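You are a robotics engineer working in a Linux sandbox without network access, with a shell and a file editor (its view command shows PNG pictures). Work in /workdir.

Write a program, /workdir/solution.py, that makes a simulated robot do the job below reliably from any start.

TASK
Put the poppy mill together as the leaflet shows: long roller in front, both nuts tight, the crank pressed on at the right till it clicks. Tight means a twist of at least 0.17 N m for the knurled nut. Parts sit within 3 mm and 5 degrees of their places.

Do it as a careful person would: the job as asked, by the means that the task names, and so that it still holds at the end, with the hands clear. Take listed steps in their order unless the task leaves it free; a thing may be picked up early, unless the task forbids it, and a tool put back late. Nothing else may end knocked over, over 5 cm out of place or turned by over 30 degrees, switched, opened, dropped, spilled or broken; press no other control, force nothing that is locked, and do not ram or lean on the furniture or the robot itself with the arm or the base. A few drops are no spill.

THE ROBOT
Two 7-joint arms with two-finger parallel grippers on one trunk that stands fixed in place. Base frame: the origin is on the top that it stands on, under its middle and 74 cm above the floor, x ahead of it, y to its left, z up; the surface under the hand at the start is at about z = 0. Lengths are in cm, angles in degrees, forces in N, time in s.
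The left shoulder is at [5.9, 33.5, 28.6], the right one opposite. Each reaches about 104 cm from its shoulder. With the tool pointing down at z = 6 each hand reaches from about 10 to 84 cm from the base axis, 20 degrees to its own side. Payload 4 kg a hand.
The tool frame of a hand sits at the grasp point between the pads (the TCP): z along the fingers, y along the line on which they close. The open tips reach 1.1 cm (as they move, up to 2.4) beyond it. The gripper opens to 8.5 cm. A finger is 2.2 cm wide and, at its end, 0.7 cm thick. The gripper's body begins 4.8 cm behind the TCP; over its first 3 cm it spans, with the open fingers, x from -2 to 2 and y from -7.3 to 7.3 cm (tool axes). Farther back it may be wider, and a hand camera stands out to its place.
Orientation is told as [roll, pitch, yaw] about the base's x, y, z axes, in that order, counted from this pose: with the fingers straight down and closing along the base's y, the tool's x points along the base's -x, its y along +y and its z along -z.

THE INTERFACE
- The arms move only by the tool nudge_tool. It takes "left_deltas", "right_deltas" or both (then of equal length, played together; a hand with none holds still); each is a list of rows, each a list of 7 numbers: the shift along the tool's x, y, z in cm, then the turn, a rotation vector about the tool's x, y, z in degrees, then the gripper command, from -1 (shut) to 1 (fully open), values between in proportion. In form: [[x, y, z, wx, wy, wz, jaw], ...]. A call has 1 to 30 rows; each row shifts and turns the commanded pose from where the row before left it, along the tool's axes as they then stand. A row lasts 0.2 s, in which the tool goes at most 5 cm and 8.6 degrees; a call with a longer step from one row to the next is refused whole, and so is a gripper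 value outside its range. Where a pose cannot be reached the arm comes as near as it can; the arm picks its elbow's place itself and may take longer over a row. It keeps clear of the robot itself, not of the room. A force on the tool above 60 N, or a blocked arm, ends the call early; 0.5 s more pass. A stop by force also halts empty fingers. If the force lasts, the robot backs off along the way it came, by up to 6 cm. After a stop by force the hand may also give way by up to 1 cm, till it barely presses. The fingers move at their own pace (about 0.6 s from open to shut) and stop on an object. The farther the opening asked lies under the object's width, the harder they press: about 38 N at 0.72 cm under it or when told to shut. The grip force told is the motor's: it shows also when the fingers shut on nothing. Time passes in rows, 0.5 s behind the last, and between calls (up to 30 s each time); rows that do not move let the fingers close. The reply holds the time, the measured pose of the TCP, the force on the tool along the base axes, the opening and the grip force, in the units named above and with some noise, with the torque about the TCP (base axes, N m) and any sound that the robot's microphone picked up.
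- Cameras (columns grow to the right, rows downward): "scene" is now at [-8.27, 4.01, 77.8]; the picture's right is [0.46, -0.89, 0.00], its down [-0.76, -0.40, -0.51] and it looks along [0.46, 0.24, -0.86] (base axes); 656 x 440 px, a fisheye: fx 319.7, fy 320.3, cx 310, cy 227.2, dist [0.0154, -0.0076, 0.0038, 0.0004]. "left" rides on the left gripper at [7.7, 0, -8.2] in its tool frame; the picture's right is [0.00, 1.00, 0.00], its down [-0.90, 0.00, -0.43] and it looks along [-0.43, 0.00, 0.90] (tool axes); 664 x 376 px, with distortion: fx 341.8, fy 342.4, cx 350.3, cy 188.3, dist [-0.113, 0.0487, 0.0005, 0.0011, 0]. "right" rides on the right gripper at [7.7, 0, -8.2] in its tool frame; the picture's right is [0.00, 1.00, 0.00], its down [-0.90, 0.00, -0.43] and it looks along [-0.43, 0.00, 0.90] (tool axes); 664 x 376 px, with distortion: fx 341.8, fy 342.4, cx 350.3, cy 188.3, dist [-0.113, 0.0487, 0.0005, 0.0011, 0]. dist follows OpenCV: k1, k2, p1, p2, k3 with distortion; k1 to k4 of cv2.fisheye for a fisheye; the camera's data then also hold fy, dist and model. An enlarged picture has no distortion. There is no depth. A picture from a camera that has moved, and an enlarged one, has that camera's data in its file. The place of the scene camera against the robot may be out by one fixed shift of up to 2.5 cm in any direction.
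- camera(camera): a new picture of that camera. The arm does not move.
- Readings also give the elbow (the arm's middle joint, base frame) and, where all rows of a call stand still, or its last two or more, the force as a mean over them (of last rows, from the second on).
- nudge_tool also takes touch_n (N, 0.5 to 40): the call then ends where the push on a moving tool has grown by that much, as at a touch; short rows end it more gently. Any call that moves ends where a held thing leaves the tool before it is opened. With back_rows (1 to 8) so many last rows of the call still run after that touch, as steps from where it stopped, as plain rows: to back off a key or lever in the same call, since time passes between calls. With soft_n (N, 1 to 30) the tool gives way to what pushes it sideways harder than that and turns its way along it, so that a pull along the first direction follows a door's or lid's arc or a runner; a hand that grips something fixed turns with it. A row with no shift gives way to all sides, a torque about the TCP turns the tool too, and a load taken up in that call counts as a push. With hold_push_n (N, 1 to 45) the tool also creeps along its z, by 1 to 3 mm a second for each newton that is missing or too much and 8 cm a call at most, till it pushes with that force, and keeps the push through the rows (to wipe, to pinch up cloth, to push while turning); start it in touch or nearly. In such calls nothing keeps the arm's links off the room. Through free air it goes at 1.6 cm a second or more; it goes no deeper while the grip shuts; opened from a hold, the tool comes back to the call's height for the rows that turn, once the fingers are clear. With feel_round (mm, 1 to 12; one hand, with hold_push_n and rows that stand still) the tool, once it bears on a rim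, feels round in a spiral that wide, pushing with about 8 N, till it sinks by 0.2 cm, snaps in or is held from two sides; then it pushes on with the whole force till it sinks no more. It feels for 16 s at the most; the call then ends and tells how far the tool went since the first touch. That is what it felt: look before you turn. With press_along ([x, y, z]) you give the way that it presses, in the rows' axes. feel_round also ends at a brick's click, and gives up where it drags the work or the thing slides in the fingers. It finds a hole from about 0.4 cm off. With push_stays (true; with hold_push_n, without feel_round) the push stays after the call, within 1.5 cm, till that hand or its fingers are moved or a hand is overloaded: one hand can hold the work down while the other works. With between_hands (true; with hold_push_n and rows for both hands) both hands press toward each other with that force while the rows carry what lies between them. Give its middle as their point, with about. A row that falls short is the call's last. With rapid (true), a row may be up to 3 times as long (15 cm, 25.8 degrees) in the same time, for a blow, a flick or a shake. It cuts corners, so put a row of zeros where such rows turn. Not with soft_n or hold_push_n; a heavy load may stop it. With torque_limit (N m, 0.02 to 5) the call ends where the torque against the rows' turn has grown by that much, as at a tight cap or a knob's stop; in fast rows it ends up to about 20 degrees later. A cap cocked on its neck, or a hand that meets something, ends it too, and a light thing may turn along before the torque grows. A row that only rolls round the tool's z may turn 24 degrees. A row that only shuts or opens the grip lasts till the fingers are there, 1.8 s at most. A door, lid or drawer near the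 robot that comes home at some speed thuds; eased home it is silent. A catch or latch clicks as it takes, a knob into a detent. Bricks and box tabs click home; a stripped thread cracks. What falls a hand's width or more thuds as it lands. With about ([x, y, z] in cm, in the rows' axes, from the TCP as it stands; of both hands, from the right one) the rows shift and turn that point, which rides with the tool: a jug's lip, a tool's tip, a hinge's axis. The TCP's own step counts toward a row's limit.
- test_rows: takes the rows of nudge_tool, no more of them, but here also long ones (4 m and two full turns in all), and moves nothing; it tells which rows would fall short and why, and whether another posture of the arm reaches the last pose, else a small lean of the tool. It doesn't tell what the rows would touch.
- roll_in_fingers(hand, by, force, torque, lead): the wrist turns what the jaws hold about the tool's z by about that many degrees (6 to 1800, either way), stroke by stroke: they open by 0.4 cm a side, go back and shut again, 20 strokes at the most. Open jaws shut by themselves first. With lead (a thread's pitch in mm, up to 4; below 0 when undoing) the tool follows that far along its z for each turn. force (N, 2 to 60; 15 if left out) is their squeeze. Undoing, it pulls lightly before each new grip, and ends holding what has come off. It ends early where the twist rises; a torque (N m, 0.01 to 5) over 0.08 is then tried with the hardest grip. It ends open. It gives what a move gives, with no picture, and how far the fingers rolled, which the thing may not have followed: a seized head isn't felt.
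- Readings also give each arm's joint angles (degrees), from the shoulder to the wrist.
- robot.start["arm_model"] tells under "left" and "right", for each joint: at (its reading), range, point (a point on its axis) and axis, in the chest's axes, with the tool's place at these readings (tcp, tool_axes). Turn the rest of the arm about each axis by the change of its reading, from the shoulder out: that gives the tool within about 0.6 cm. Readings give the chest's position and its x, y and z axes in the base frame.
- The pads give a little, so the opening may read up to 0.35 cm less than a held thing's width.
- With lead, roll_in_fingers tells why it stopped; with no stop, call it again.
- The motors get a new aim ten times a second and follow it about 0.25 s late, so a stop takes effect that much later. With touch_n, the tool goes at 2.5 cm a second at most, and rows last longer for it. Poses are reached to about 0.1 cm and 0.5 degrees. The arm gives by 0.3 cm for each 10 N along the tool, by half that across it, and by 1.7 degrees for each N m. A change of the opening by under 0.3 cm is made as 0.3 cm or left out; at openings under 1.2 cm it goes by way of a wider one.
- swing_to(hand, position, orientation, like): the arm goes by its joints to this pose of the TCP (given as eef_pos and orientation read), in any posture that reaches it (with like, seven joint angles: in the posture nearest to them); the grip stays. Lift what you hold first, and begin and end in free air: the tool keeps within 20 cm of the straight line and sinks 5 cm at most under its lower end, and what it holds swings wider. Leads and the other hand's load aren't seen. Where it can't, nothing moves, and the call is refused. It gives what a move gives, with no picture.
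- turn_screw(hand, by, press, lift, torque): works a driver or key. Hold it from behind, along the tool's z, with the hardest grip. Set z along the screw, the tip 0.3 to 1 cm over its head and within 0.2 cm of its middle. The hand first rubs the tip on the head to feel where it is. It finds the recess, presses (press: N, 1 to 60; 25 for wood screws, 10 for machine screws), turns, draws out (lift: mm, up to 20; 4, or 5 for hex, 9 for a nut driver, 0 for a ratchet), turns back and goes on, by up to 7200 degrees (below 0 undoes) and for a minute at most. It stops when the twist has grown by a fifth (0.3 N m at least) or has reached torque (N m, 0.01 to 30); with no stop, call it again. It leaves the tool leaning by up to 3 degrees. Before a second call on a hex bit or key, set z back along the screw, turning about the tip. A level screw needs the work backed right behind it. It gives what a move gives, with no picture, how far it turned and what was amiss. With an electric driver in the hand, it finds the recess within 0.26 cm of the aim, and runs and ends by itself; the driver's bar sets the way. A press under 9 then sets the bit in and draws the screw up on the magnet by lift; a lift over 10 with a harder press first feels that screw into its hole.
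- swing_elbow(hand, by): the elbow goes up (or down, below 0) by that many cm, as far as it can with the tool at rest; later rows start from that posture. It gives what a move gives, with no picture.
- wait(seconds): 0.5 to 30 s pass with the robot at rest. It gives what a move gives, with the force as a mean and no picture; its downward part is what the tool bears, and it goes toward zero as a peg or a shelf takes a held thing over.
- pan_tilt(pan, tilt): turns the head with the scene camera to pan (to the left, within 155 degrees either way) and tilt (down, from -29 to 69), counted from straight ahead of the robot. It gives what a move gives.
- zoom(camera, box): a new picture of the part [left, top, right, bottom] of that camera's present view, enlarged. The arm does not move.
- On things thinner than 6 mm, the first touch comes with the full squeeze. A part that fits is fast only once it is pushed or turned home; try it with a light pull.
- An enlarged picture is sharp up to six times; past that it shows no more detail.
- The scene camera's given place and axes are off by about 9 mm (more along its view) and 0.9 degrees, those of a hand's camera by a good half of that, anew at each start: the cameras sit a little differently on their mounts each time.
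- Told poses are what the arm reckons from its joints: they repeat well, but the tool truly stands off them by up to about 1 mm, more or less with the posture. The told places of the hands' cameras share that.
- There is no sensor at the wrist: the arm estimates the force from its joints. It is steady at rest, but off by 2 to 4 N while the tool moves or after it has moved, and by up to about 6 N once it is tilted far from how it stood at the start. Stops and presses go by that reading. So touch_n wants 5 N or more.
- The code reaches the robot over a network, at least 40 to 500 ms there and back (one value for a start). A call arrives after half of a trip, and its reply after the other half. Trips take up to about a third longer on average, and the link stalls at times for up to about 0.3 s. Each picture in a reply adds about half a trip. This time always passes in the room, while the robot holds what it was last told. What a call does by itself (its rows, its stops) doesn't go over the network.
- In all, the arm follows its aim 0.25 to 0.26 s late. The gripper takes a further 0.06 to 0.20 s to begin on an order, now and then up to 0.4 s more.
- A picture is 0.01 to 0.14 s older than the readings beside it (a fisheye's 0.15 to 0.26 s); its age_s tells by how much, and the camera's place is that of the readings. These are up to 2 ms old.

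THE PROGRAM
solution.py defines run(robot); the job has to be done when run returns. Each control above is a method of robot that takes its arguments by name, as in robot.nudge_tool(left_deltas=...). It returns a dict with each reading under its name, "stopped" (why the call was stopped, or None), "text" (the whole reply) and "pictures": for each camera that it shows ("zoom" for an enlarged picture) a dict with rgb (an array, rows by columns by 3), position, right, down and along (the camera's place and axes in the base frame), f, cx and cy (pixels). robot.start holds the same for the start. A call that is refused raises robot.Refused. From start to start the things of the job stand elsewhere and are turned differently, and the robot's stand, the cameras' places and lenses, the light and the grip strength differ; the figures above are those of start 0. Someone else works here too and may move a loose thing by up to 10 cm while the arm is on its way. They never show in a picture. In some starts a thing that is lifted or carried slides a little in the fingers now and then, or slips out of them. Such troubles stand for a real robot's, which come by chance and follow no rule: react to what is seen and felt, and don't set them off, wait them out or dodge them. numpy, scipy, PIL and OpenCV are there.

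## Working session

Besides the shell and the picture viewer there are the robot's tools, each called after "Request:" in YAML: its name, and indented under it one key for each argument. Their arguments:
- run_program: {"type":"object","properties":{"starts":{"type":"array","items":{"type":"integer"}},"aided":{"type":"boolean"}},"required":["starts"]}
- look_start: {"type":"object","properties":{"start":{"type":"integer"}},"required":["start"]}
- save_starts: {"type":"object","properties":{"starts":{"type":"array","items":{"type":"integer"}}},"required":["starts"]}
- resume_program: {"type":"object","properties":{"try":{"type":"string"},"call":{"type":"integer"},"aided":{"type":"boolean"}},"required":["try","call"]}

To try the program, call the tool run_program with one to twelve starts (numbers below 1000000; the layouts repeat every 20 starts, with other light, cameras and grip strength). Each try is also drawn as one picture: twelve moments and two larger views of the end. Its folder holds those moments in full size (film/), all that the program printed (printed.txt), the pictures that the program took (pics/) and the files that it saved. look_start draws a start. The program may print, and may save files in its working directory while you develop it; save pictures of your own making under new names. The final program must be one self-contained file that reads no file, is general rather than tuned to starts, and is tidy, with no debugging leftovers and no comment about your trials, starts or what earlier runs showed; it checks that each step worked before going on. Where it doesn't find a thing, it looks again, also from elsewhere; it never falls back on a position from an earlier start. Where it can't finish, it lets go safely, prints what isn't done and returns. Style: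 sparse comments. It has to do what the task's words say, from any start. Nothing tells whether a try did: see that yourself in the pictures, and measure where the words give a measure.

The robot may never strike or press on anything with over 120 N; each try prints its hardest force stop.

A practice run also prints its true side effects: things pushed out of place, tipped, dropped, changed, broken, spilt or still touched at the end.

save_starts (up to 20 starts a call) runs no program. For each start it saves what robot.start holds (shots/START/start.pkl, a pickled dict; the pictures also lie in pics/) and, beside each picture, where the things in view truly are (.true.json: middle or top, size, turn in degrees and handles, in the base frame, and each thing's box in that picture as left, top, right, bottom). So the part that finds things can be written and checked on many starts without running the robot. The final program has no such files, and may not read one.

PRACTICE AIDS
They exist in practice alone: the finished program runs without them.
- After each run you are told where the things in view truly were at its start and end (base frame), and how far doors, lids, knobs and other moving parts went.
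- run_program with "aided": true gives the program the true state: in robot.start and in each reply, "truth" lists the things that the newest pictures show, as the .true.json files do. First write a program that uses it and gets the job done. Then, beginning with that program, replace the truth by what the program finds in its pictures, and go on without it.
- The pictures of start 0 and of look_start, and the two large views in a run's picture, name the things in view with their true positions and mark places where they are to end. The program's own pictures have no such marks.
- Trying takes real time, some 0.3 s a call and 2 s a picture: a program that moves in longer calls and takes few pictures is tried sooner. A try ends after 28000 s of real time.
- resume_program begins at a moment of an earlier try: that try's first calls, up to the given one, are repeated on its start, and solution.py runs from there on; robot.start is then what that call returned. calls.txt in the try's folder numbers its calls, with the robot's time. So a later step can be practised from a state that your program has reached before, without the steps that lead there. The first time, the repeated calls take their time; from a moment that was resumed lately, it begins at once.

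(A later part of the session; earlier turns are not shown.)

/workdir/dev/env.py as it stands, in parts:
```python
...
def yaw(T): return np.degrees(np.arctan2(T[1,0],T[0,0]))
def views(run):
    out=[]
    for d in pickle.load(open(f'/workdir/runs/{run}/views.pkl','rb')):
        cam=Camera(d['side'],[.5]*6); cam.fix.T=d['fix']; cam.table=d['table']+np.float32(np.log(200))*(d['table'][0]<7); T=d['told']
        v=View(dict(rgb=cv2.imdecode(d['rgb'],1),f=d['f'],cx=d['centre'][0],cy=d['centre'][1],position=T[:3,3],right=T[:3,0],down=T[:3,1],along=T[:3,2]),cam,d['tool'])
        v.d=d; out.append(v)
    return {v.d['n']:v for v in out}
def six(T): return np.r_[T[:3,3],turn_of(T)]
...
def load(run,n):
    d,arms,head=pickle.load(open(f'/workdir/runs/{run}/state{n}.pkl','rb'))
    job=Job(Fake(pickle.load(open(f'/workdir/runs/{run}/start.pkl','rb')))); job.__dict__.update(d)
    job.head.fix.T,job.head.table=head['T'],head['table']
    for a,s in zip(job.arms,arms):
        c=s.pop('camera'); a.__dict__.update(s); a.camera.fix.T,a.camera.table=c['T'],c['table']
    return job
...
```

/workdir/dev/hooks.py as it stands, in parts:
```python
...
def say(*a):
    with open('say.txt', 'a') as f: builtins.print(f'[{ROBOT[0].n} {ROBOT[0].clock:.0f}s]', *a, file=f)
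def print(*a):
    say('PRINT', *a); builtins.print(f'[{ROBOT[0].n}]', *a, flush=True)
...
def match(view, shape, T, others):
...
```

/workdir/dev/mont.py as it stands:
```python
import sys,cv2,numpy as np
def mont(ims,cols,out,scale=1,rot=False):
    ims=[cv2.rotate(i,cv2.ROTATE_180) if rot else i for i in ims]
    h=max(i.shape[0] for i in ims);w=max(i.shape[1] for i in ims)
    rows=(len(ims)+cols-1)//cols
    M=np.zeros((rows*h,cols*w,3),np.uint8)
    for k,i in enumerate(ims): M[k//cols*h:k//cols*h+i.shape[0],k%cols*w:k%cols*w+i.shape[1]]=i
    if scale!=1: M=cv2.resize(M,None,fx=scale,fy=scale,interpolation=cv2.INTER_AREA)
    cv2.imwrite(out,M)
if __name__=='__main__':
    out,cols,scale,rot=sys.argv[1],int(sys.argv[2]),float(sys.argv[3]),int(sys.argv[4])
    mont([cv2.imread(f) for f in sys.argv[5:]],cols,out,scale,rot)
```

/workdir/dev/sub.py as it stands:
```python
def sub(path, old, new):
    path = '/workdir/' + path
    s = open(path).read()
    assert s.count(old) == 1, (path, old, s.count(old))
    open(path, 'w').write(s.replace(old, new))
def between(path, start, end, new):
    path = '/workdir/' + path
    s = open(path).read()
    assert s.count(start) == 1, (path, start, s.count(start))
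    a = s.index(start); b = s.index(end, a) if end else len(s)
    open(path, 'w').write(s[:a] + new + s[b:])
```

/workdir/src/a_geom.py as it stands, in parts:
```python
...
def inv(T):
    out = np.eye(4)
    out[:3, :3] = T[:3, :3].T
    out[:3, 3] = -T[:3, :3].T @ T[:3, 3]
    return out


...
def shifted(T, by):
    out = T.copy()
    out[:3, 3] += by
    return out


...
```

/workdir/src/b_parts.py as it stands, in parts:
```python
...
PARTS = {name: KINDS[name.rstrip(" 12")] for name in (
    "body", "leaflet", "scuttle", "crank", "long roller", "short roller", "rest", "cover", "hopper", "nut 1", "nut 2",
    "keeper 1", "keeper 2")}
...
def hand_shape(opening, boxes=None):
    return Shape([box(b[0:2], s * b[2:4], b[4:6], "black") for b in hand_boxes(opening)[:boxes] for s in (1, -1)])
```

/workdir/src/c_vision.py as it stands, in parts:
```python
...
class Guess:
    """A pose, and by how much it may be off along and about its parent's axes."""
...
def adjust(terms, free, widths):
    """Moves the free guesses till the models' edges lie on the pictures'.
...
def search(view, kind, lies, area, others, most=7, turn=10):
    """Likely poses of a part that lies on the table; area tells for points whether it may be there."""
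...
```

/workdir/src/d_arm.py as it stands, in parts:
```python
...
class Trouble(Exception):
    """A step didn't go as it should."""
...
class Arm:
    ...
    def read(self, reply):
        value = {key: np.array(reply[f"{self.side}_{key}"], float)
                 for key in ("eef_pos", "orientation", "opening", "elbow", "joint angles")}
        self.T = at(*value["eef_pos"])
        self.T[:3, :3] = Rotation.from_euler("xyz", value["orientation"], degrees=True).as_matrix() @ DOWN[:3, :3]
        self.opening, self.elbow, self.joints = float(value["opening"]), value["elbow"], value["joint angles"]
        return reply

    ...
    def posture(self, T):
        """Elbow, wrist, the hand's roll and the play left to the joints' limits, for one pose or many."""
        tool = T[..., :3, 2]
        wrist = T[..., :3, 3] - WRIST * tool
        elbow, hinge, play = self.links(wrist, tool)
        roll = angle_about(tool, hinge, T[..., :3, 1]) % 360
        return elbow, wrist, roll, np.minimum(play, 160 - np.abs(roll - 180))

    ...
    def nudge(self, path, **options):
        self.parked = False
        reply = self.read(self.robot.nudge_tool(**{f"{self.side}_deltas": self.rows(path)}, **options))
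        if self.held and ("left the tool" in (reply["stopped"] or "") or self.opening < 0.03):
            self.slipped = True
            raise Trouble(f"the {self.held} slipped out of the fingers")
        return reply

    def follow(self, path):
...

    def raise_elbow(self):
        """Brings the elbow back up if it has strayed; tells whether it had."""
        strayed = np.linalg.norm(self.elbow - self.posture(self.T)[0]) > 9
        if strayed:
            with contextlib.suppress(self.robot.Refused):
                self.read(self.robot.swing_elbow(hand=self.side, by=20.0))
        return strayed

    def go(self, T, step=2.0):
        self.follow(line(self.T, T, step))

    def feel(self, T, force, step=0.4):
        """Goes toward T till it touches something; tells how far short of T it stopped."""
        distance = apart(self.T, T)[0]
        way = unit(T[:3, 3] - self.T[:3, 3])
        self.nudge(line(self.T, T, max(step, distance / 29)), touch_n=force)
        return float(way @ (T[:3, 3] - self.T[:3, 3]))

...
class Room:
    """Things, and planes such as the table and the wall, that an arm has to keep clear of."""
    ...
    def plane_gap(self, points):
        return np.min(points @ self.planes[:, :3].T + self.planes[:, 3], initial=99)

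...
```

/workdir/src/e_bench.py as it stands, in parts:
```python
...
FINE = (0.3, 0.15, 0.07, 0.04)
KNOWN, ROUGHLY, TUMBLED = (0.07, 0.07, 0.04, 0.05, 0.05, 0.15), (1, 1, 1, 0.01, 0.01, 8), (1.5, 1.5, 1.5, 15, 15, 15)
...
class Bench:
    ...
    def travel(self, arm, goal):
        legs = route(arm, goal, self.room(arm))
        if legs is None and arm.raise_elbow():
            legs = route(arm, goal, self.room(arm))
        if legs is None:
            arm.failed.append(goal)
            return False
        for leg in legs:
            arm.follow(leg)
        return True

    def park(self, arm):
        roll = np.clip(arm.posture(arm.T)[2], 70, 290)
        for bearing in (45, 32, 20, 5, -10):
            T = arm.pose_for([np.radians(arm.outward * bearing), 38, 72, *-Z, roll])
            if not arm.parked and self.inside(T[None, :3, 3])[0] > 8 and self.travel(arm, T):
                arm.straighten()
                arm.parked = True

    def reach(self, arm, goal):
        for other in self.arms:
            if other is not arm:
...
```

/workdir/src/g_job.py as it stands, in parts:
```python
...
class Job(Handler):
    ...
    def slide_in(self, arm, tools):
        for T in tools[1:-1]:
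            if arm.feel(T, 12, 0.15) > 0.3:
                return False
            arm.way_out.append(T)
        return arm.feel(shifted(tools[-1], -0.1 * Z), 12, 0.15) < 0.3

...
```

```bash
cd /workdir; grep "CHECK nut" runs/043_start509/say.txt | tail -2; sed -n '/STEP cover/,$p' runs/043_start510/say.txt | cut -c1-190 | grep -v "match\|travel\|PRINT caught\|cand\|looks" | sed -n '8,200p' | awk 'NR<=22 || (NR>=36 && NR<=52) || NR>=74'; grep "CHECK hopper" runs/043_start510/say.txt; echo; sed -n '/STEP short roller/,/STEP left keeper/p' runs/043_start511/say.txt | cut -c1-190 | grep -v "match\|travel\|PRINT caught"; grep "CHECK long" runs/043_start511/say.txt
```

```text
[228 730s] CHECK nut 2 [  0.01  -5.73  13.39  -0.71   0.19 -28.84]
[232 744s] CHECK nut 2 [  0.03  -5.73  13.41  -0.59  -0.07 -28.84]
[340 945s]   jaws 0.0 0.0 F [0.7, -0.5, -1.2]
[341 946s] FIND AGAIN
[350 950s]   find scene cover 0.77 [ 37.87 -29.78  -0.02   0.    -0.    93.6 ]
[359 966s] choose cover right w 2.2 open 4.4 pick [ 37.82 -29.83   4.08] tilt 0 roll 212 play 11 put [ 40.   -10.09  23.19] tilt 0 roll 154 play 39 0.0s
[362 975s]   inspect cover [ 37.8  -29.83  -0.02   0.05   0.19  93.65] moved [0.05 0.2 ]
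[365 979s]   feel short 0.09 err [ 0.09 -0.07 -0.09  0.05 -0.11 -0.05] F [0.2, -0.3, 0.4]
[366 981s]   jaws 0.0 2.16 F [0.5, -0.7, -0.2]
[372 989s]   sight hold [-0.23 -0.01  0.09] [ 0.22 -0.81 -0.05]
[372 989s]   anchor [ 0.05 -0.04  0.01 -0.    0.    0.05]
[375 996s]   feel short 0.11 err [-0.11 -0.06 -0.11  0.18  0.06 -0.2 ] F [-0.4, -1.6, -0.2]
[376 998s]   feel short 0.31 err [-0.03  0.01 -0.31 -0.03 -0.04  0.3 ] F [-0.9, -2.6, 6.6]
[381 1001s]   sight hold [-0.02  0.01 -0.01] [-0.13 -0.55 -0.25]
[381 1001s]   anchor [ 0.04 -0.03  0.01 -0.    0.    0.07]
[384 1009s]   feel short 0.02 err [-0.   -0.03 -0.02 -0.16  0.01  0.06] F [0.6, -0.8, 2.6]
[385 1010s]   feel short 0.31 err [ 0.    0.06 -0.31 -0.16  0.11  0.06] F [-0.5, -1.9, 9.2]
[390 1014s]   sight hold [-0.02  0.   -0.  ] [-0.13 -0.58 -0.17]
[390 1014s]   anchor [ 0.04 -0.03  0.01 -0.01  0.    0.09]
[393 1021s]   feel short 0.5 err [ 0.13 -0.04 -0.49 -0.7  -0.08  0.02] F [0.4, -0.7, -1.0]
[397 1024s]   sight hold [ 0.03  0.04 -0.06] [-0.94  0.76 -0.03]
[397 1024s]   anchor [ 0.01 -0.03  0.01 -0.   -0.    0.08]
[400 1031s]   feel short 0.42 err [ 0.03 -0.05 -0.42  0.45  0.19  0.08] F [0.0, 0.2, -0.1]
[404 1034s]   sight hold [ 0.14 -0.08 -0.02] [ 1.7   3.67 -0.58]
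[431 1076s] choose cover right w 2.16 open 2.16 pick [40.29 -9.66 27.13] tilt 2 roll 154 play 34 put [46.03 18.18  3.98] tilt 2 roll 142 play 30 0.1s
[434 1080s] PRINT LAY cover [46. 18.] [0]
[437 1082s]   sight hold [-0.   -0.   -0.01] [ 0.08  0.01 -0.13]
[439 1085s]   feel short 0.17 err [ 0.02  0.02 -0.17 -0.16  0.04  0.24] F [-1.1, -1.5, 3.4]
[440 1086s]   jaws 4.16 4.17 F [-0.1, -1.0, -0.1]
[442 1088s]   inspect cover [  46.29   18.04   -0.02    0.22   -0.18 -149.56] moved [0.26 0.69]
[442 1088s] choose cover left w 2.2 open 4.4 pick [46.28 18.04  4.03] tilt 0 roll 69 play 24 put [ 40.   -10.09  23.19] tilt 0 roll 68 play 39 0.0s
[448 1099s]   inspect cover [  46.2    18.09   -0.1     0.15   -0.14 -149.53] moved [0.13 0.06]
[451 1104s]   feel short -0.05 err [ 0.09 -0.08  0.05 -0.26  0.07 -0.33] F [0.4, 0.3, -0.7]
[452 1105s]   jaws 0.0 2.16 F [0.5, 0.3, -0.5]
[457 1112s]   sight hold [-0.17 -0.01  0.07] [ 0.54 -0.48  0.37]
[457 1112s]   anchor [ 0.13 -0.14 -0.    0.01  0.    0.38]
[460 1119s]   feel short 0.58 err [ 0.05  0.03 -0.58 -0.1   0.1   0.14] F [1.2, -1.1, 1.0]
[464 1122s]   sight hold [ 0.01 -0.   -0.01] [-0.01  0.06 -0.08]
[464 1122s]   anchor [-0.06 -0.13 -0.02  0.02 -0.01  0.24]
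[467 1129s]   feel short 0.32 err [-0.14  0.02 -0.32 -0.82 -0.13 -0.08] F [-1.3, 2.0, 6.9]
[471 1132s]   sight hold [ 0.05  0.06 -0.03] [-1.34  1.01 -0.45]
[518 1200s]   feel short 0.11 err [ 0.08 -0.06 -0.12  0.09  0.18  0.09] F [-0.1, -0.4, 0.5]
[519 1201s]   jaws 4.16 4.17 F [-0.2, -0.4, 0.3]
[521 1203s]   inspect cover [ 46.04  18.19  -0.13   0.11  -0.17 179.84] moved [0.09 0.14]
[521 1203s] choose cover left w 2.2 open 4.4 pick [46.04 18.18  3.92] tilt 0 roll 280 play 24 put [ 40.   -10.09  23.19] tilt 0 roll 248 play 39 0.0s
[524 1209s]   inspect cover [ 46.09  18.21  -0.11   0.17  -0.39 179.98] moved [0.05 0.21]
[527 1214s]   feel short 0.02 err [ 0.02  0.   -0.02  0.12 -0.34  0.28] F [1.0, 0.3, 0.2]
[528 1215s]   jaws 0.0 2.16 F [1.5, 0.6, 0.4]
[533 1222s]   sight hold [0.02 0.01 0.05] [-0.11 -0.03  0.3 ]
[533 1222s]   anchor [ 0.08 -0.08  0.    0.01  0.01  0.3 ]
[536 1231s]   feel short -0.06 err [0.01 0.06 0.06 0.23 0.3  0.  ] F [1.2, 0.3, 2.2]
[537 1232s]   feel short 0.21 err [ 0.02 -0.03 -0.21  0.03 -0.    0.1 ] F [0.0, 2.0, 6.1]
[538 1234s]   jaws 4.16 4.2 F [0.2, 0.6, 0.9]
[540 1236s]   anchor [ 0.05 -0.09  0.    0.    0.    0.1 ]
[540 1236s] CHECK cover [ 0.04  0.02  7.78 -0.55  0.04  0.61]
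[542 1241s] PRINT The poppy mill is put together.
[542 1241s] MEM 357 CPU 70
[327 925s] CHECK hopper [   0.08   -0.04   11.48   -0.31    0.24 -179.95]

[91 166s] ==== STEP short roller
[91 166s] choose short roller left w 3.6 open 4.5 pick [ 69.37 -21.17   4.3 ] tilt 30 roll 139 play 8 put [54.97  7.92 10.84] tilt 45 roll 222 play 46 4.2s
[96 181s]   inspect short roller [ 69.69 -22.01   2.67  -0.05  -0.08 108.27] moved [0.08 0.14]
[99 186s]   feel short 0.03 err [ 0.01 -0.   -0.03 -0.   -0.01 -0.15] F [-0.5, 1.6, -0.3]
[100 188s]   jaws 0.0 3.61 F [-0.9, 1.7, -0.3]
[106 199s]   sight hold [ 0.02 -0.02  0.05] [-0.01 -0.44  0.29]
[106 199s]   anchor [-0.01  0.03 -0.04 -0.   -0.07 -0.11]
[109 207s]    > nudge_tool stopped in row 23 (left hand): the arm was blocked (upper arm on something outside); the commanded pose is now None
[109 207s]   feel short 1.92 err [ 0.08  1.4  -1.32  0.71  0.49  0.77] F [-1.0, 0.7, -3.3]
[113 211s]   sight hold [ 0.01 -0.   -0.02] [-0.03 -0.07  0.05]
[113 211s]   anchor [-0.01  0.05 -0.03  0.02 -0.06 -0.17]
[116 219s]    > nudge_tool stopped in row 21 (left hand): the arm was blocked (upper arm on something outside); the commanded pose is now None
[116 219s]   feel short 2.42 err [ 0.01  1.7  -1.72  0.29  0.41  1.15] F [-1.0, 2.2, -4.2]
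[120 223s]   sight hold [ 0.    0.   -0.01] [-0.02  0.05 -0.1 ]
[120 223s]   anchor [-0.01  0.05 -0.03  0.03 -0.07 -0.2 ]
[123 230s]    > nudge_tool stopped in row 21 (left hand): the arm was blocked (upper arm on something outside); the commanded pose is now None
[123 230s]   feel short 2.35 err [ 0.07  1.68 -1.64  0.36  0.41  0.54] F [-1.3, 1.9, -3.1]
[127 234s]   sight hold [-0.01  0.    0.01] [-0.02 -0.15 -0.04]
[127 234s]   anchor [-0.03  0.02 -0.04 -0.   -0.05 -0.1 ]
[130 241s]   feel short 2.67 err [-0.02  1.92 -1.85 -0.04 -0.12 -0.02] F [-0.6, 2.1, -2.8]
[134 244s]   sight hold [0.   0.01 0.01] [-0.01 -0.19 -0.19]
[134 244s]   anchor [-0.    0.04 -0.06  0.01 -0.05 -0.15]
[137 252s]    > nudge_tool stopped in row 21 (left hand): the arm was blocked (upper arm on something outside); the commanded pose is now None
[137 252s]   feel short 2.37 err [ 0.08  1.8  -1.55  0.55  0.8   0.83] F [-0.4, 1.6, -4.5]
[141 256s]   sight hold [-0.01  0.    0.01] [-0.02  0.22 -0.03]
[141 256s]   anchor [ 0.02  0.03 -0.04  0.01 -0.07 -0.19]
[144 263s]    > nudge_tool stopped in row 18 (left hand): the arm was blocked (upper arm on something outside); the commanded pose is now None
[144 263s]   feel short 2.35 err [-0.    1.64 -1.68  0.31  0.19  0.07] F [-2.0, 0.8, -3.1]
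[148 267s]   sight hold [ 0.01 -0.01 -0.02] [-0.01  0.08  0.04]
[148 267s]   anchor [-0.    0.02 -0.03  0.   -0.06 -0.13]
[151 275s]    > nudge_tool stopped in row 24 (left hand): the arm was blocked (upper arm on something outside); the commanded pose is now None
[151 275s]   feel short 2.05 err [ 0.11  1.5  -1.4   0.6   0.37  0.71] F [-1.2, -0.1, -4.7]
[155 279s]   sight hold [-0.    0.    0.01] [-0.02  0.16 -0.05]
[155 279s]   anchor [-0.    0.01 -0.03 -0.   -0.07 -0.13]
[158 285s]   feel short 4.32 err [ 0.06  3.04 -3.07 -0.53  0.11  0.65] F [-1.1, 1.0, -4.7]
[159 286s] PRINT short roller: the short roller doesn't go home
[159 286s] choose short roller left w 3.56 open 3.56 pick [55.2   7.85 16.06] tilt 44 roll 213 play 49 put [45.97 26.01  3.66] tilt 0 roll 200 play 20 0.1s
[163 294s] PRINT LAY short roller [46. 26.] [0]
[166 296s]   sight hold [-0.01  0.    0.02] [-0.03  0.04  0.1 ]
[168 300s]   feel short 0.09 err [ 0.06 -0.08 -0.09  0.22 -0.1  -0.13] F [0.2, 1.6, -0.4]
[169 302s]   jaws 5.5600000000000005 5.6 F [0.0, 1.3, 1.6]
[171 304s]   inspect short roller [ 46.54  26.89   1.64  15.85 -27.35  58.58] moved [0.95 0.11]
[171 304s] choose short roller left w 3.6 open 5.800000000000001 pick [46.53 26.88  3.43] tilt 0 roll 201 play 21 put [54.97  7.92 10.84] tilt 45 roll 42 play 22 0.9s
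[174 308s]   inspect short roller [ 46.51  26.86   1.61  15.83 -27.37  58.66] moved [0.04 0.08]
[177 314s]   feel short -0.01 err [ 0.06 -0.06  0.01  0.19  0.1   0.41] F [-0.2, 0.5, 1.1]
[178 316s]   jaws 0.0 3.53 F [-0.9, 0.7, 1.9]
[184 329s]   sight hold [-0.    0.01 -0.05] [-0.02 -0.36 -0.24]
[184 329s]   anchor [ 0.02 -0.02 -0.06  0.05 -0.01 -0.05]
[187 339s]   feel short 0.15 err [-0.03 -0.16 -0.06 -0.01 -0.14  0.05] F [-1.8, 1.8, 2.4]
[188 341s]   jaws 5.529999999999999 5.57 F [-1.3, 0.9, -0.5]
[190 344s]   anchor [-0.03 -0.01 -0.08  0.02  0.02 -0.03]
[190 344s] CHECK short roller [  1.82   0.03   9.57 109.45  -0.7  142.81]
[190 344s] ==== STEP left keeper
[91 166s] CHECK long roller [-1.92  0.01  9.6  -0.54 -0.07 -0.05]
```

```bash
cd /workdir; export OMP_NUM_THREADS=1 OPENBLAS_NUM_THREADS=1; grep -l "was blocked" runs/0[234]*/say.txt; for n in 99 105 108 109 187; do awk -v n=$n '$0 ~ "^--- "n" " {p=1; print; next} /^--- / {p=0} p' runs/043_start511/log.txt | grep -E "^---|left_(eef|elbow|joint|orient)|stopped|heard" | cut -c1-260; done; grep travel runs/043_start511/say.txt | awk -F'[][ ]' '$2>90 && $2<190' | cut -c1-200; cat > dev/m5.py <<'E'
exec(open('/workdir/dev/env.py').read())
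job=load('043_start511',91); print(job.walls, job.arms[0].shoulder, six(job.places['body']),six(job.places['leaflet']))
E
python3 dev/m5.py
```

```text
runs/043_start511/say.txt
--- 99 nudge_tool {'touch_n': 10}
left_eef_pos: [69.41, -21.14, 4.25]
left_orientation: [30.0, 0.0, -161.6]
left_joint angles: [30.1, 75.1, -16.3, 32.1, -4.3, 49.9, -47.5]
left_elbow: [41.43, 13.1, 39.62]
--- 105 nudge_tool {}
left_eef_pos: [55.02, 7.86, 15.88]
left_orientation: [45.3, -0.2, -179.8]
left_joint angles: [-14.2, 44.7, -28.9, 95.0, -37.0, 44.8, 20.4]
left_elbow: [34.3, 40.82, 58.72]
--- 108 nudge_tool {}
left_eef_pos: [54.92, 7.96, 16.13]
left_orientation: [45.1, 0.3, -179.8]
left_joint angles: [-14.4, 44.2, -29.1, 95.5, -37.1, 44.4, 20.7]
left_elbow: [34.01, 40.9, 59.0]
--- 109 nudge_tool {'touch_n': 12}
left_eef_pos: [54.99, 7.87, 12.68]
left_orientation: [44.2, 1.0, -179.7]
left_joint angles: [-14.0, 47.4, -29.1, 97.0, -37.4, 39.7, 23.9]
left_elbow: [35.7, 41.0, 57.29]
stopped in row 23 (left hand): the arm was blocked (upper arm on something outside); the commanded pose is now the measured one
--- 187 nudge_tool {'touch_n': 12}
left_eef_pos: [55.04, 7.82, 10.81]
left_orientation: [-45.0, 0.0, -0.3]
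left_joint angles: [7.6, 46.1, 6.1, 97.0, -64.5, 57.2, -136.0]
left_elbow: [36.22, 29.49, 57.7]
[93 176s]   travel right True [ 43.43 -26.39  41.05] err [ 0.07 -0.24 -0.06 -0.3  -0.1  -0.26] elbow off 2 [28, 10, 22] 0.0s
[95 181s]   travel left True [ 68.11 -17.37  11.23] err [-0.09  0.16 -0.1   0.1  -0.04  0.08] elbow off 4 [26, 64, -18] 0.0s
[105 199s]   travel left True [54.97  7.92 16.04] err [ 0.05 -0.07  0.16 -0.3  -0.07 -0.21] elbow off 10 [-14, 45, -29] 0.2s
[112 211s]   travel left True [54.93  7.95 16.09] err [-0.02  0.04 -0.    0.19  0.05 -0.35] elbow off 10 [-14, 44, -29] 0.0s
[119 223s]   travel left True [54.82  7.93 16.08] err [ 0.02 -0.03  0.04  0.16 -0.15 -0.01] elbow off 10 [-14, 44, -29] 0.0s
[126 234s]   travel left True [55.03  7.93 16.07] err [ 0.02 -0.05 -0.03 -0.37  0.1  -0.32] elbow off 10 [-15, 44, -29] 0.0s
[133 244s]   travel left True [54.93  8.05 16.08] err [ 0.03 -0.07  0.03 -0.09  0.02 -0.01] elbow off 10 [-15, 44, -29] 0.0s
[140 256s]   travel left True [54.92  7.84 16.09] err [ 0.02  0.02  0.01 -0.3  -0.03  0.09] elbow off 10 [-14, 44, -29] 0.0s
[147 267s]   travel left True [54.72  8.02 16.09] err [-0.03 -0.04  0.07 -0.02 -0.37 -0.08] elbow off 10 [-14, 44, -29] 0.0s
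[154 279s]   travel left True [55.15  7.89 16.08] err [-0.04  0.02  0.03  0.27 -0.08 -0.54] elbow off 10 [-14, 44, -28] 0.0s
[163 294s]   travel left True [45.97 26.01  6.66] err [-0.06 -0.07 -0.09 -0.15  0.27 -0.23] elbow off 4 [1, 34, -12] 0.1s
[165 296s]   travel left True [45.97 26.01  6.66] err [ 0.   -0.   -0.03  0.34 -0.03  0.37] elbow off 4 [2, 34, -11] 0.0s
[173 308s]   travel left True [46.52 26.85 11.43] err [-0.04 -0.08 -0.03 -0.21  0.43 -0.06] elbow off 4 [-1, 29, -13] 0.0s
[183 329s]   travel left True [54.97  7.92 16.04] err [ 0.03  0.06 -0.06  0.1  -0.28  0.  ] elbow off 2 [8, 40, 8] 0.1s
[(np.float32(-0.0), np.float32(-1.0), 0, np.float32(41.99999))] [ 6.01 33.01 28.58] [54.98  4.79  0.   -0.   -0.   90.1 ] [81.73 31.15 -0.01 -0.   -0.   91.76]
```

View /workdir/runs/043_start511/film.png

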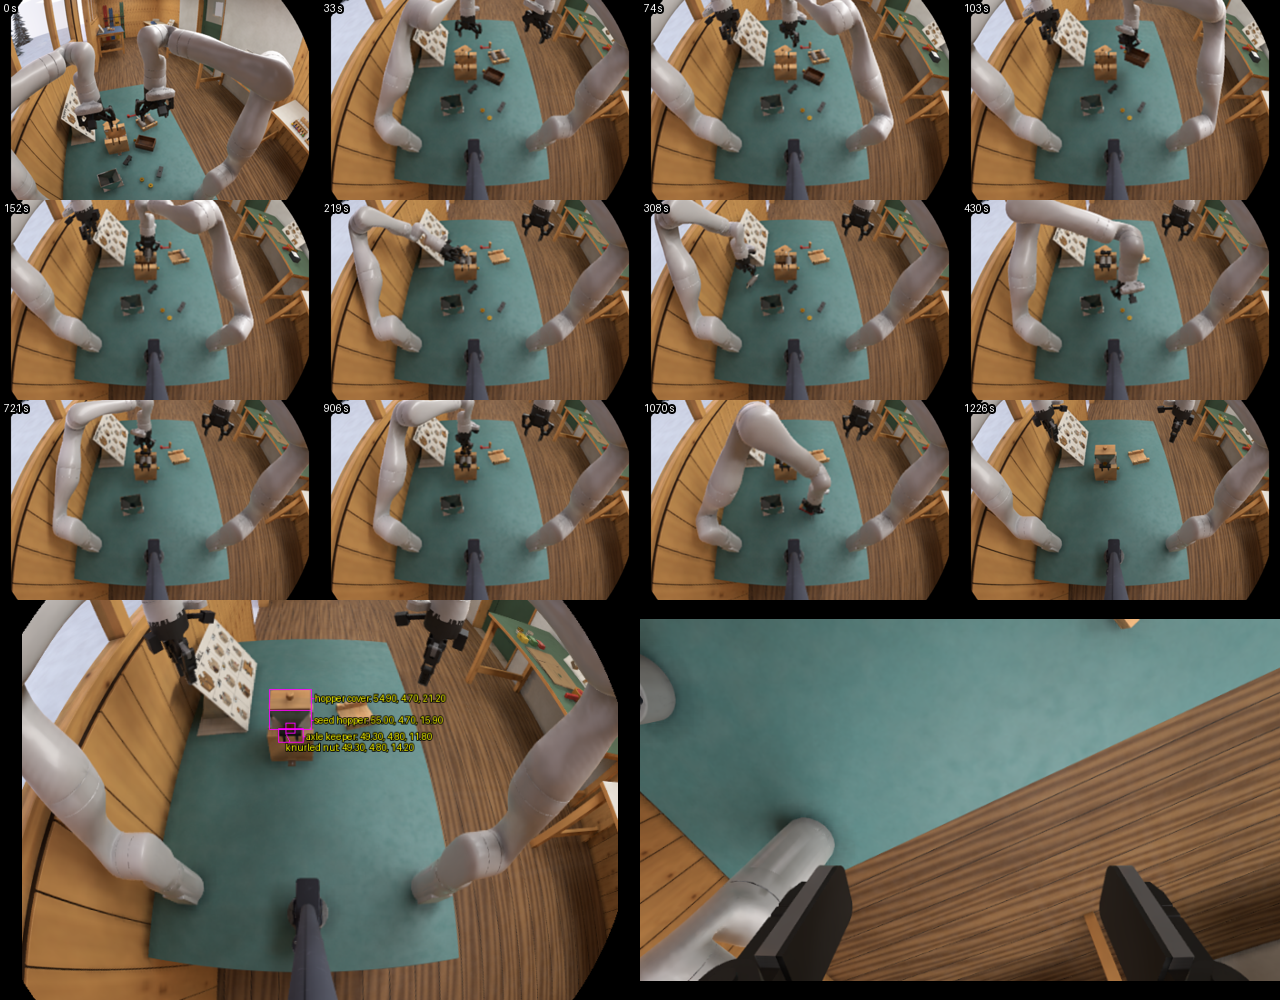

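```bash
cd /workdir; export OMP_NUM_THREADS=1 OPENBLAS_NUM_THREADS=1; cat > dev/m6.py <<'E'
exec(open('/workdir/dev/env.py').read())
import re,os
for d in sorted(glob.glob('/workdir/runs/0[234]*')):
    run=d.split('/')[-1]
    st=glob.glob(d+'/state*.pkl')
    if not st or not os.path.exists(d+'/log.txt') or int(run[:3])<26: continue
    n=max(int(f.split('state')[-1][:-4]) for f in st)
    try: job=load(run,n)
    except Exception as e: continue
    if not job.walls: continue
    w=np.array(job.walls[0],float); out=[]
    for blk in open(d+'/log.txt').read().split('--- ')[1:]:
        for side in ('left','right'):
            m=re.search(side+r'_elbow: (\[.*?\])',blk)
            if m:
                e=np.array(eval(m[1])); out.append((round(e@w[:3]+w[3],1),int(blk.split()[0]),side[0]))
    best=[]
    for o in sorted(out):
        if all(abs(o[1]-b[1])>15 for b in best) and len(best)<6 and o[0]<14: best.append(o)
    if best: print(run,w.round(1),[(float(a),b,c) for a,b,c in best])
E
python3 dev/m6.py
```

```text
028_start211 [-0. -1.  0. 42.] [(9.8, 30, 'l'), (9.8, 47, 'l'), (9.8, 64, 'l'), (9.8, 80, 'l'), (9.8, 96, 'l'), (9.8, 112, 'l')]
034_start311 [-0. -1.  0. 42.] [(6.9, 110, 'l'), (8.5, 399, 'l'), (8.9, 185, 'l'), (9.1, 2, 'l'), (9.2, 280, 'l'), (9.2, 296, 'l')]
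039_start411 [-0. -1.  0. 42.] [(8.2, 334, 'l'), (9.3, 219, 'l'), (9.4, 235, 'l'), (9.4, 251, 'l'), (9.7, 30, 'l'), (9.7, 48, 'l')]
043_start511 [-0. -1.  0. 42.] [(0.8, 137, 'l'), (0.9, 158, 'l'), (1.0, 109, 'l'), (7.9, 181, 'l'), (8.3, 428, 'l'), (9.2, 304, 'l')]
```

```bash
cd /workdir; cp solution.py /tmp/sol_dev.py; cat > solution.py <<'E'
def run(robot):
    def show(r): print(r['left_eef_pos'], r['left_orientation'], r['left_elbow'], r['left_joint angles'], r.get('stopped'), [l for l in r['text'].split('\n') if 'elbow' in l and 'left_' not in l and 'right_' not in l])
    show(robot.start)
    for by in (20., 3., 1.):
        try: show(robot.swing_elbow(hand='left', by=by))
        except robot.Refused as e: print('refused', e)
E
```

```text
(no output)
```

Request:
resume_program:
  try: "043_start511"
  call: 105

```text
start 511: the program ran to its end; ended at 203 s after 3 calls; force stops 0; side effects: w idler is still touched; picture: runs/044_start511/film.png
truly, at the start (base frame, cm): meal scuttle middle [50.3, -12.3, 2.5], turned 149.0 degrees; long roller middle [68.8, -14.7, 2.8], turned 108.0 degrees; short roller middle [69.7, -22.0, 2.8], turned 108.0 degrees; axle keeper middle [27.5, -16.0, 1.6], turned 59.0 degrees; axle keeper middle [39.9, 0.5, 1.6], turned 47.0 degrees; seed hopper middle [28.0, 12.1, 4.3], turned -169.0 degrees; hopper cover middle [75.7, 7.9, 1.8], turned -139.0 degrees; knurled nut middle [26.1, -5.1, 0.8], turned 123.0 degrees; knurled nut middle [21.4, -8.8, 0.8], turned 85.0 degrees; mill crank middle [79.9, -9.6, 2.9], turned -83.0 degrees
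truly, at the end (base frame, cm): meal scuttle middle [55.0, 3.3, 3.7], turned 0.0 degrees; long roller middle [56.4, 2.9, 9.6], turned 90.0 degrees; short roller middle [55.1, 6.6, 14.7], turned -94.0 degrees; axle keeper middle [27.5, -16.0, 1.6], turned 59.0 degrees; axle keeper middle [39.9, 0.5, 1.6], turned 47.0 degrees; seed hopper middle [28.0, 12.1, 4.3], turned -169.0 degrees; hopper cover middle [75.7, 7.9, 1.8], turned -139.0 degrees; knurled nut middle [26.1, -5.1, 0.8], turned 123.0 degrees; knurled nut middle [21.4, -8.8, 0.8], turned 85.0 degrees; mill crank middle [79.9, -9.6, 2.9], turned -83.0 degrees; roller rest middle [68.6, -18.6, 1.6], turned 18.0 degrees; leaflet middle [81.7, 31.0, 13.3], turned 2.0 degrees
[55.04, 7.86, 15.9] [45.3, -0.2, -179.8] [34.31, 40.79, 58.68] [-14.2, 44.7, -28.9, 95.0, -37.0, 44.8, 20.4] None []
[55.04, 7.84, 15.98] [45.2, -0.2, -179.8] [33.61, 34.79, 60.3] [-2.7, 41.3, -9.9, 95.4, -51.4, 52.8, 30.9] None []
[55.04, 7.85, 15.95] [45.2, -0.2, -179.8] [33.61, 34.89, 60.31] [-2.7, 41.3, -10.0, 95.4, -51.4, 52.7, 30.9] None []
[55.05, 7.85, 15.96] [45.2, -0.2, -179.8] [33.61, 34.89, 60.31] [-2.7, 41.3, -10.0, 95.4, -51.4, 52.7, 30.9] None []
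```

```bash
cd /workdir; export OMP_NUM_THREADS=1 OPENBLAS_NUM_THREADS=1; python3 - <<'E'
exec(open('dev/sub.py').read())
between('src/d_arm.py', '    def raise_elbow(self):', '    def go(self', '''    def raise_elbow(self):
        """Swings the elbow as high as it goes; tells whether it had strayed from there."""
        before = self.elbow
        with contextlib.suppress(self.robot.Refused):
            self.read(self.robot.swing_elbow(hand=self.side, by=20.0))
        return np.linalg.norm(self.elbow - before) > 1

''')
sub('src/d_arm.py', '''        if self.held and ("left the tool" in (reply["stopped"] or "") or self.opening < 0.03):
            self.slipped = True
            raise Trouble(f"the {self.held} slipped out of the fingers")
''', '''        stopped = reply["stopped"] or ""
        if self.held and ("left the tool" in stopped or self.opening < 0.03):
            self.slipped = True
            raise Trouble(f"the {self.held} slipped out of the fingers")
        if "blocked" in stopped:
            self.failed += [path[-1]] * 2
            raise Trouble(f"the {self.side} arm met something")
''')
sub('src/e_bench.py', '''        for leg in legs:
            arm.follow(leg)
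        return True
''', '''        for leg in legs:
            self.mind_wall(arm, leg)
        return True

    def mind_wall(self, arm, path):
        """Follows a path; near the wall in short stretches, as the elbow may stray and have to be swung back."""
        wall, start = Room([], self.walls), 0
        near = [k + 1 for k, T in enumerate(path[:-1]) if wall.plane_gap(arm.posture(T)[0]) < 16]
        for end in near[::3] + [len(path)]:
            arm.follow(path[start:end])
            start = end
            if wall.plane_gap(arm.elbow) < 6.5:
                arm.raise_elbow()
''')
sub('src/g_job.py', "return arm.feel(shifted(tools[-1], -0.1 * Z), 12, 0.15) < 0.3", "return arm.feel(shifted(tools[-1], -0.1 * Z), 12, 0.15) < 0.42")
E
cat > dev/m7.py <<'E'
exec(open('/workdir/dev/env.py').read())
import re
for run in sys.argv[1:]:
    s=open(f'/workdir/runs/{run}/say.txt').read(); V=views(run); seg=s.split('STEP cover')[1]
    print(run, re.findall(r'CHECK hopper (.*)',s)[-1])
    for n in re.findall(r'\[(\d+) \d+s\]   anchor',seg)[:-1]:
        v=V[int(n)]; P=v.d['places']; hand=[(hand_shape(round(v.d['opening']-.25,1),6),v.tool),(PARTS['cover'].shape,v.tool@v.d['hold'])]
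        out=[]
        for name,spread in (('hopper',KNOWN),('hopper',(.15,.15,.03,.05,.05,1)),('body',KNOWN)):
            hid=[(PARTS[k].shape,T) for k,T in P.items() if k!=name]+hand
            g=Guess(P[name],spread); adjust([(v,PARTS[name].shape,g,False,hid)],[g],FINE[1:])
            D=inv(P['body'])@g.T; m=match(v,PARTS[name].shape,g.T,hid)
            out.append(np.r_[D[:3,3],(yaw(D)+90)%180-90,m.score,m.spots])
        print(' ',n,v.d['side'][0],*out)
E
python3 dev/m7.py 043_start510 043_start512 040_start415 043_start514
```

```text
043_start510 [   0.08   -0.04   11.48   -0.31    0.24 -179.95]
  372 r [  0.04  -0.    11.48   0.1    0.65 214.  ] [  0.03  -0.    11.48   0.22   0.66 214.  ] [  0.     0.02  -0.01   0.01   0.83 108.  ]
  381 r [  0.04  -0.02  11.48   0.12   0.63 214.  ] [  0.03  -0.02  11.48   0.27   0.63 214.  ] [  0.     0.    -0.01   0.01   0.85 104.  ]
  390 r [  0.05  -0.01  11.49   0.14   0.66 217.  ] [  0.04  -0.01  11.48   0.31   0.66 217.  ] [ 0.   -0.01 -0.01  0.01  0.8  93.  ]
  397 r [  0.08  -0.02  11.48   0.13   0.61 211.  ] [  0.08  -0.02  11.48   0.27   0.6  212.  ] [  0.02  -0.01  -0.01   0.     0.77 107.  ]
  404 r [  0.06   0.01  11.48   0.17   0.63 216.  ] [  0.06   0.01  11.48   0.4    0.64 216.  ] [ 0.01 -0.01 -0.01  0.    0.82 96.  ]
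  413 r [ -0.04  -0.03  11.48   0.28   0.61 223.  ] [ -0.06  -0.03  11.48   0.73   0.65 222.  ] [ -0.01  -0.04  -0.01   0.01   0.76 181.  ]
  420 r [  0.01   0.01  11.49   0.22   0.67 222.  ] [  0.     0.01  11.48   0.51   0.69 216.  ] [ 0.02 -0.01 -0.01  0.01  0.84 99.  ]
  427 r [  0.06   0.    11.47   0.28   0.53 214.  ] [ -0.06   0.    11.48   1.     0.63 203.  ] [ -0.01  -0.05  -0.01   0.03   0.78 193.  ]
  457 l [  0.12   0.09  11.46   0.3    0.51 175.  ] [ -0.06   0.1   11.47   1.19   0.69 182.  ] [ -0.02   0.07  -0.01   0.03   0.58 112.  ]
  464 l [  0.14   0.08  11.46   0.29   0.52 173.  ] [ -0.04   0.09  11.47   1.15   0.64 180.  ] [ -0.     0.06  -0.01   0.01   0.66 108.  ]
  471 l [  0.16   0.09  11.46   0.29   0.53 171.  ] [ -0.05   0.1   11.47   1.21   0.67 180.  ] [ -0.     0.07  -0.01   0.01   0.66 107.  ]
  478 l [ -0.04   0.14  11.47   0.31   0.62 150.  ] [ -0.05   0.14  11.47   0.74   0.68 155.  ] [ -0.01   0.06  -0.01   0.01   0.65 106.  ]
  485 l [ -0.04   0.16  11.46   0.3    0.62 152.  ] [ -0.04   0.17  11.47   0.72   0.68 151.  ] [ -0.     0.09  -0.01   0.01   0.63 103.  ]
  492 l [ -0.03   0.15  11.47   0.32   0.6  159.  ] [ -0.05   0.16  11.47   0.82   0.68 159.  ] [  0.01   0.04  -0.01   0.02   0.66 154.  ]
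  499 l [ -0.01   0.16  11.48   0.3    0.56 162.  ] [ -0.07   0.16  11.46   0.86   0.67 164.  ] [ -0.     0.04  -0.01   0.03   0.55 145.  ]
  506 l [  0.13   0.1   11.45   0.22   0.53 156.  ] [ -0.04   0.12  11.47   1.01   0.64 166.  ] [ -0.01   0.07  -0.01  -0.02   0.62 157.  ]
  533 l [  0.01   0.04  11.48   0.35   0.66 211.  ] [ -0.03   0.05  11.47   1.13   0.69 209.  ] [-0.01  0.08 -0.01  0.03  0.68 87.  ]
043_start512 [ 0.06 -0.07 11.6   0.11 -0.18 -0.04]
  298 r [  0.06  -0.05  11.59   0.06   0.55 225.  ] [  0.06  -0.05  11.6    0.26   0.57 225.  ] [  0.02  -0.03  -0.01   0.07   0.7  155.  ]
  305 r [  0.01  -0.04  11.59   0.2    0.59 226.  ] [  0.01  -0.04  11.6    0.68   0.63 225.  ] [  0.04  -0.04  -0.01   0.05   0.73 161.  ]
  312 r [  0.12  -0.05  11.6    0.     0.45 138.  ] [ -0.02  -0.05  11.6    0.98   0.54 137.  ] [  0.01  -0.04  -0.01   0.07   0.78 291.  ]
040_start415 [ 0.02  0.08 11.63  0.03  0.12 -0.18]
  450 r [  0.06   0.07  11.62  -0.15   0.78 223.  ] [  0.06   0.07  11.63  -0.12   0.77 223.  ] [ 0.03  0.03 -0.    0.    0.83 96.  ]
  457 r [  0.08   0.08  11.62  -0.17   0.79 222.  ] [  0.09   0.08  11.63  -0.16   0.8  222.  ] [ 0.04  0.04 -0.01  0.    0.81 89.  ]
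043_start514 [ -0.08   0.02  11.56   0.16  -0.33 179.84]
  302 r [ -0.08  -0.01  11.56  -0.1    0.76 216.  ] [ -0.08  -0.01  11.56   0.01   0.76 216.  ] [-0.02 -0.06 -0.    0.02  0.83 98.  ]
```

```bash
cd /workdir; wc -l src/*.py; cat dev/mk.sh; cat dev/sub.py; grep -n "KNOWN" src/*.py
```

```text
  178 src/a_geom.py
  209 src/b_parts.py
  298 src/c_vision.py
  297 src/d_arm.py
  390 src/e_bench.py
  357 src/f_handle.py
  225 src/g_job.py
   13 src/h_run.py
 1967 total
#!/bin/bash
# usage: mk.sh UPTO [RESUME] [extra file]
cd /workdir
(cat src/*.py dev/hooks.py; echo "UPTO, RESUME = ${1:-None}, '${2}'"; cat dev/main.py $3) > solution.py
python3 -c "import ast;ast.parse(open('solution.py').read())"
def sub(path, old, new):
    path = '/workdir/' + path
    s = open(path).read()
    assert s.count(old) == 1, (path, old, s.count(old))
    open(path, 'w').write(s.replace(old, new))
def between(path, start, end, new):
    path = '/workdir/' + path
    s = open(path).read()
    assert s.count(start) == 1, (path, start, s.count(start))
    a = s.index(start); b = s.index(end, a) if end else len(s)
    open(path, 'w').write(s[:a] + new + s[b:])
src/e_bench.py:10:KNOWN, ROUGHLY, TUMBLED = (0.07, 0.07, 0.04, 0.05, 0.05, 0.15), (1, 1, 1, 0.01, 0.01, 8), (1.5, 1.5, 1.5, 15, 15, 15)
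src/f_handle.py:268:        guess = Guess(self.places[anchor], KNOWN)
```

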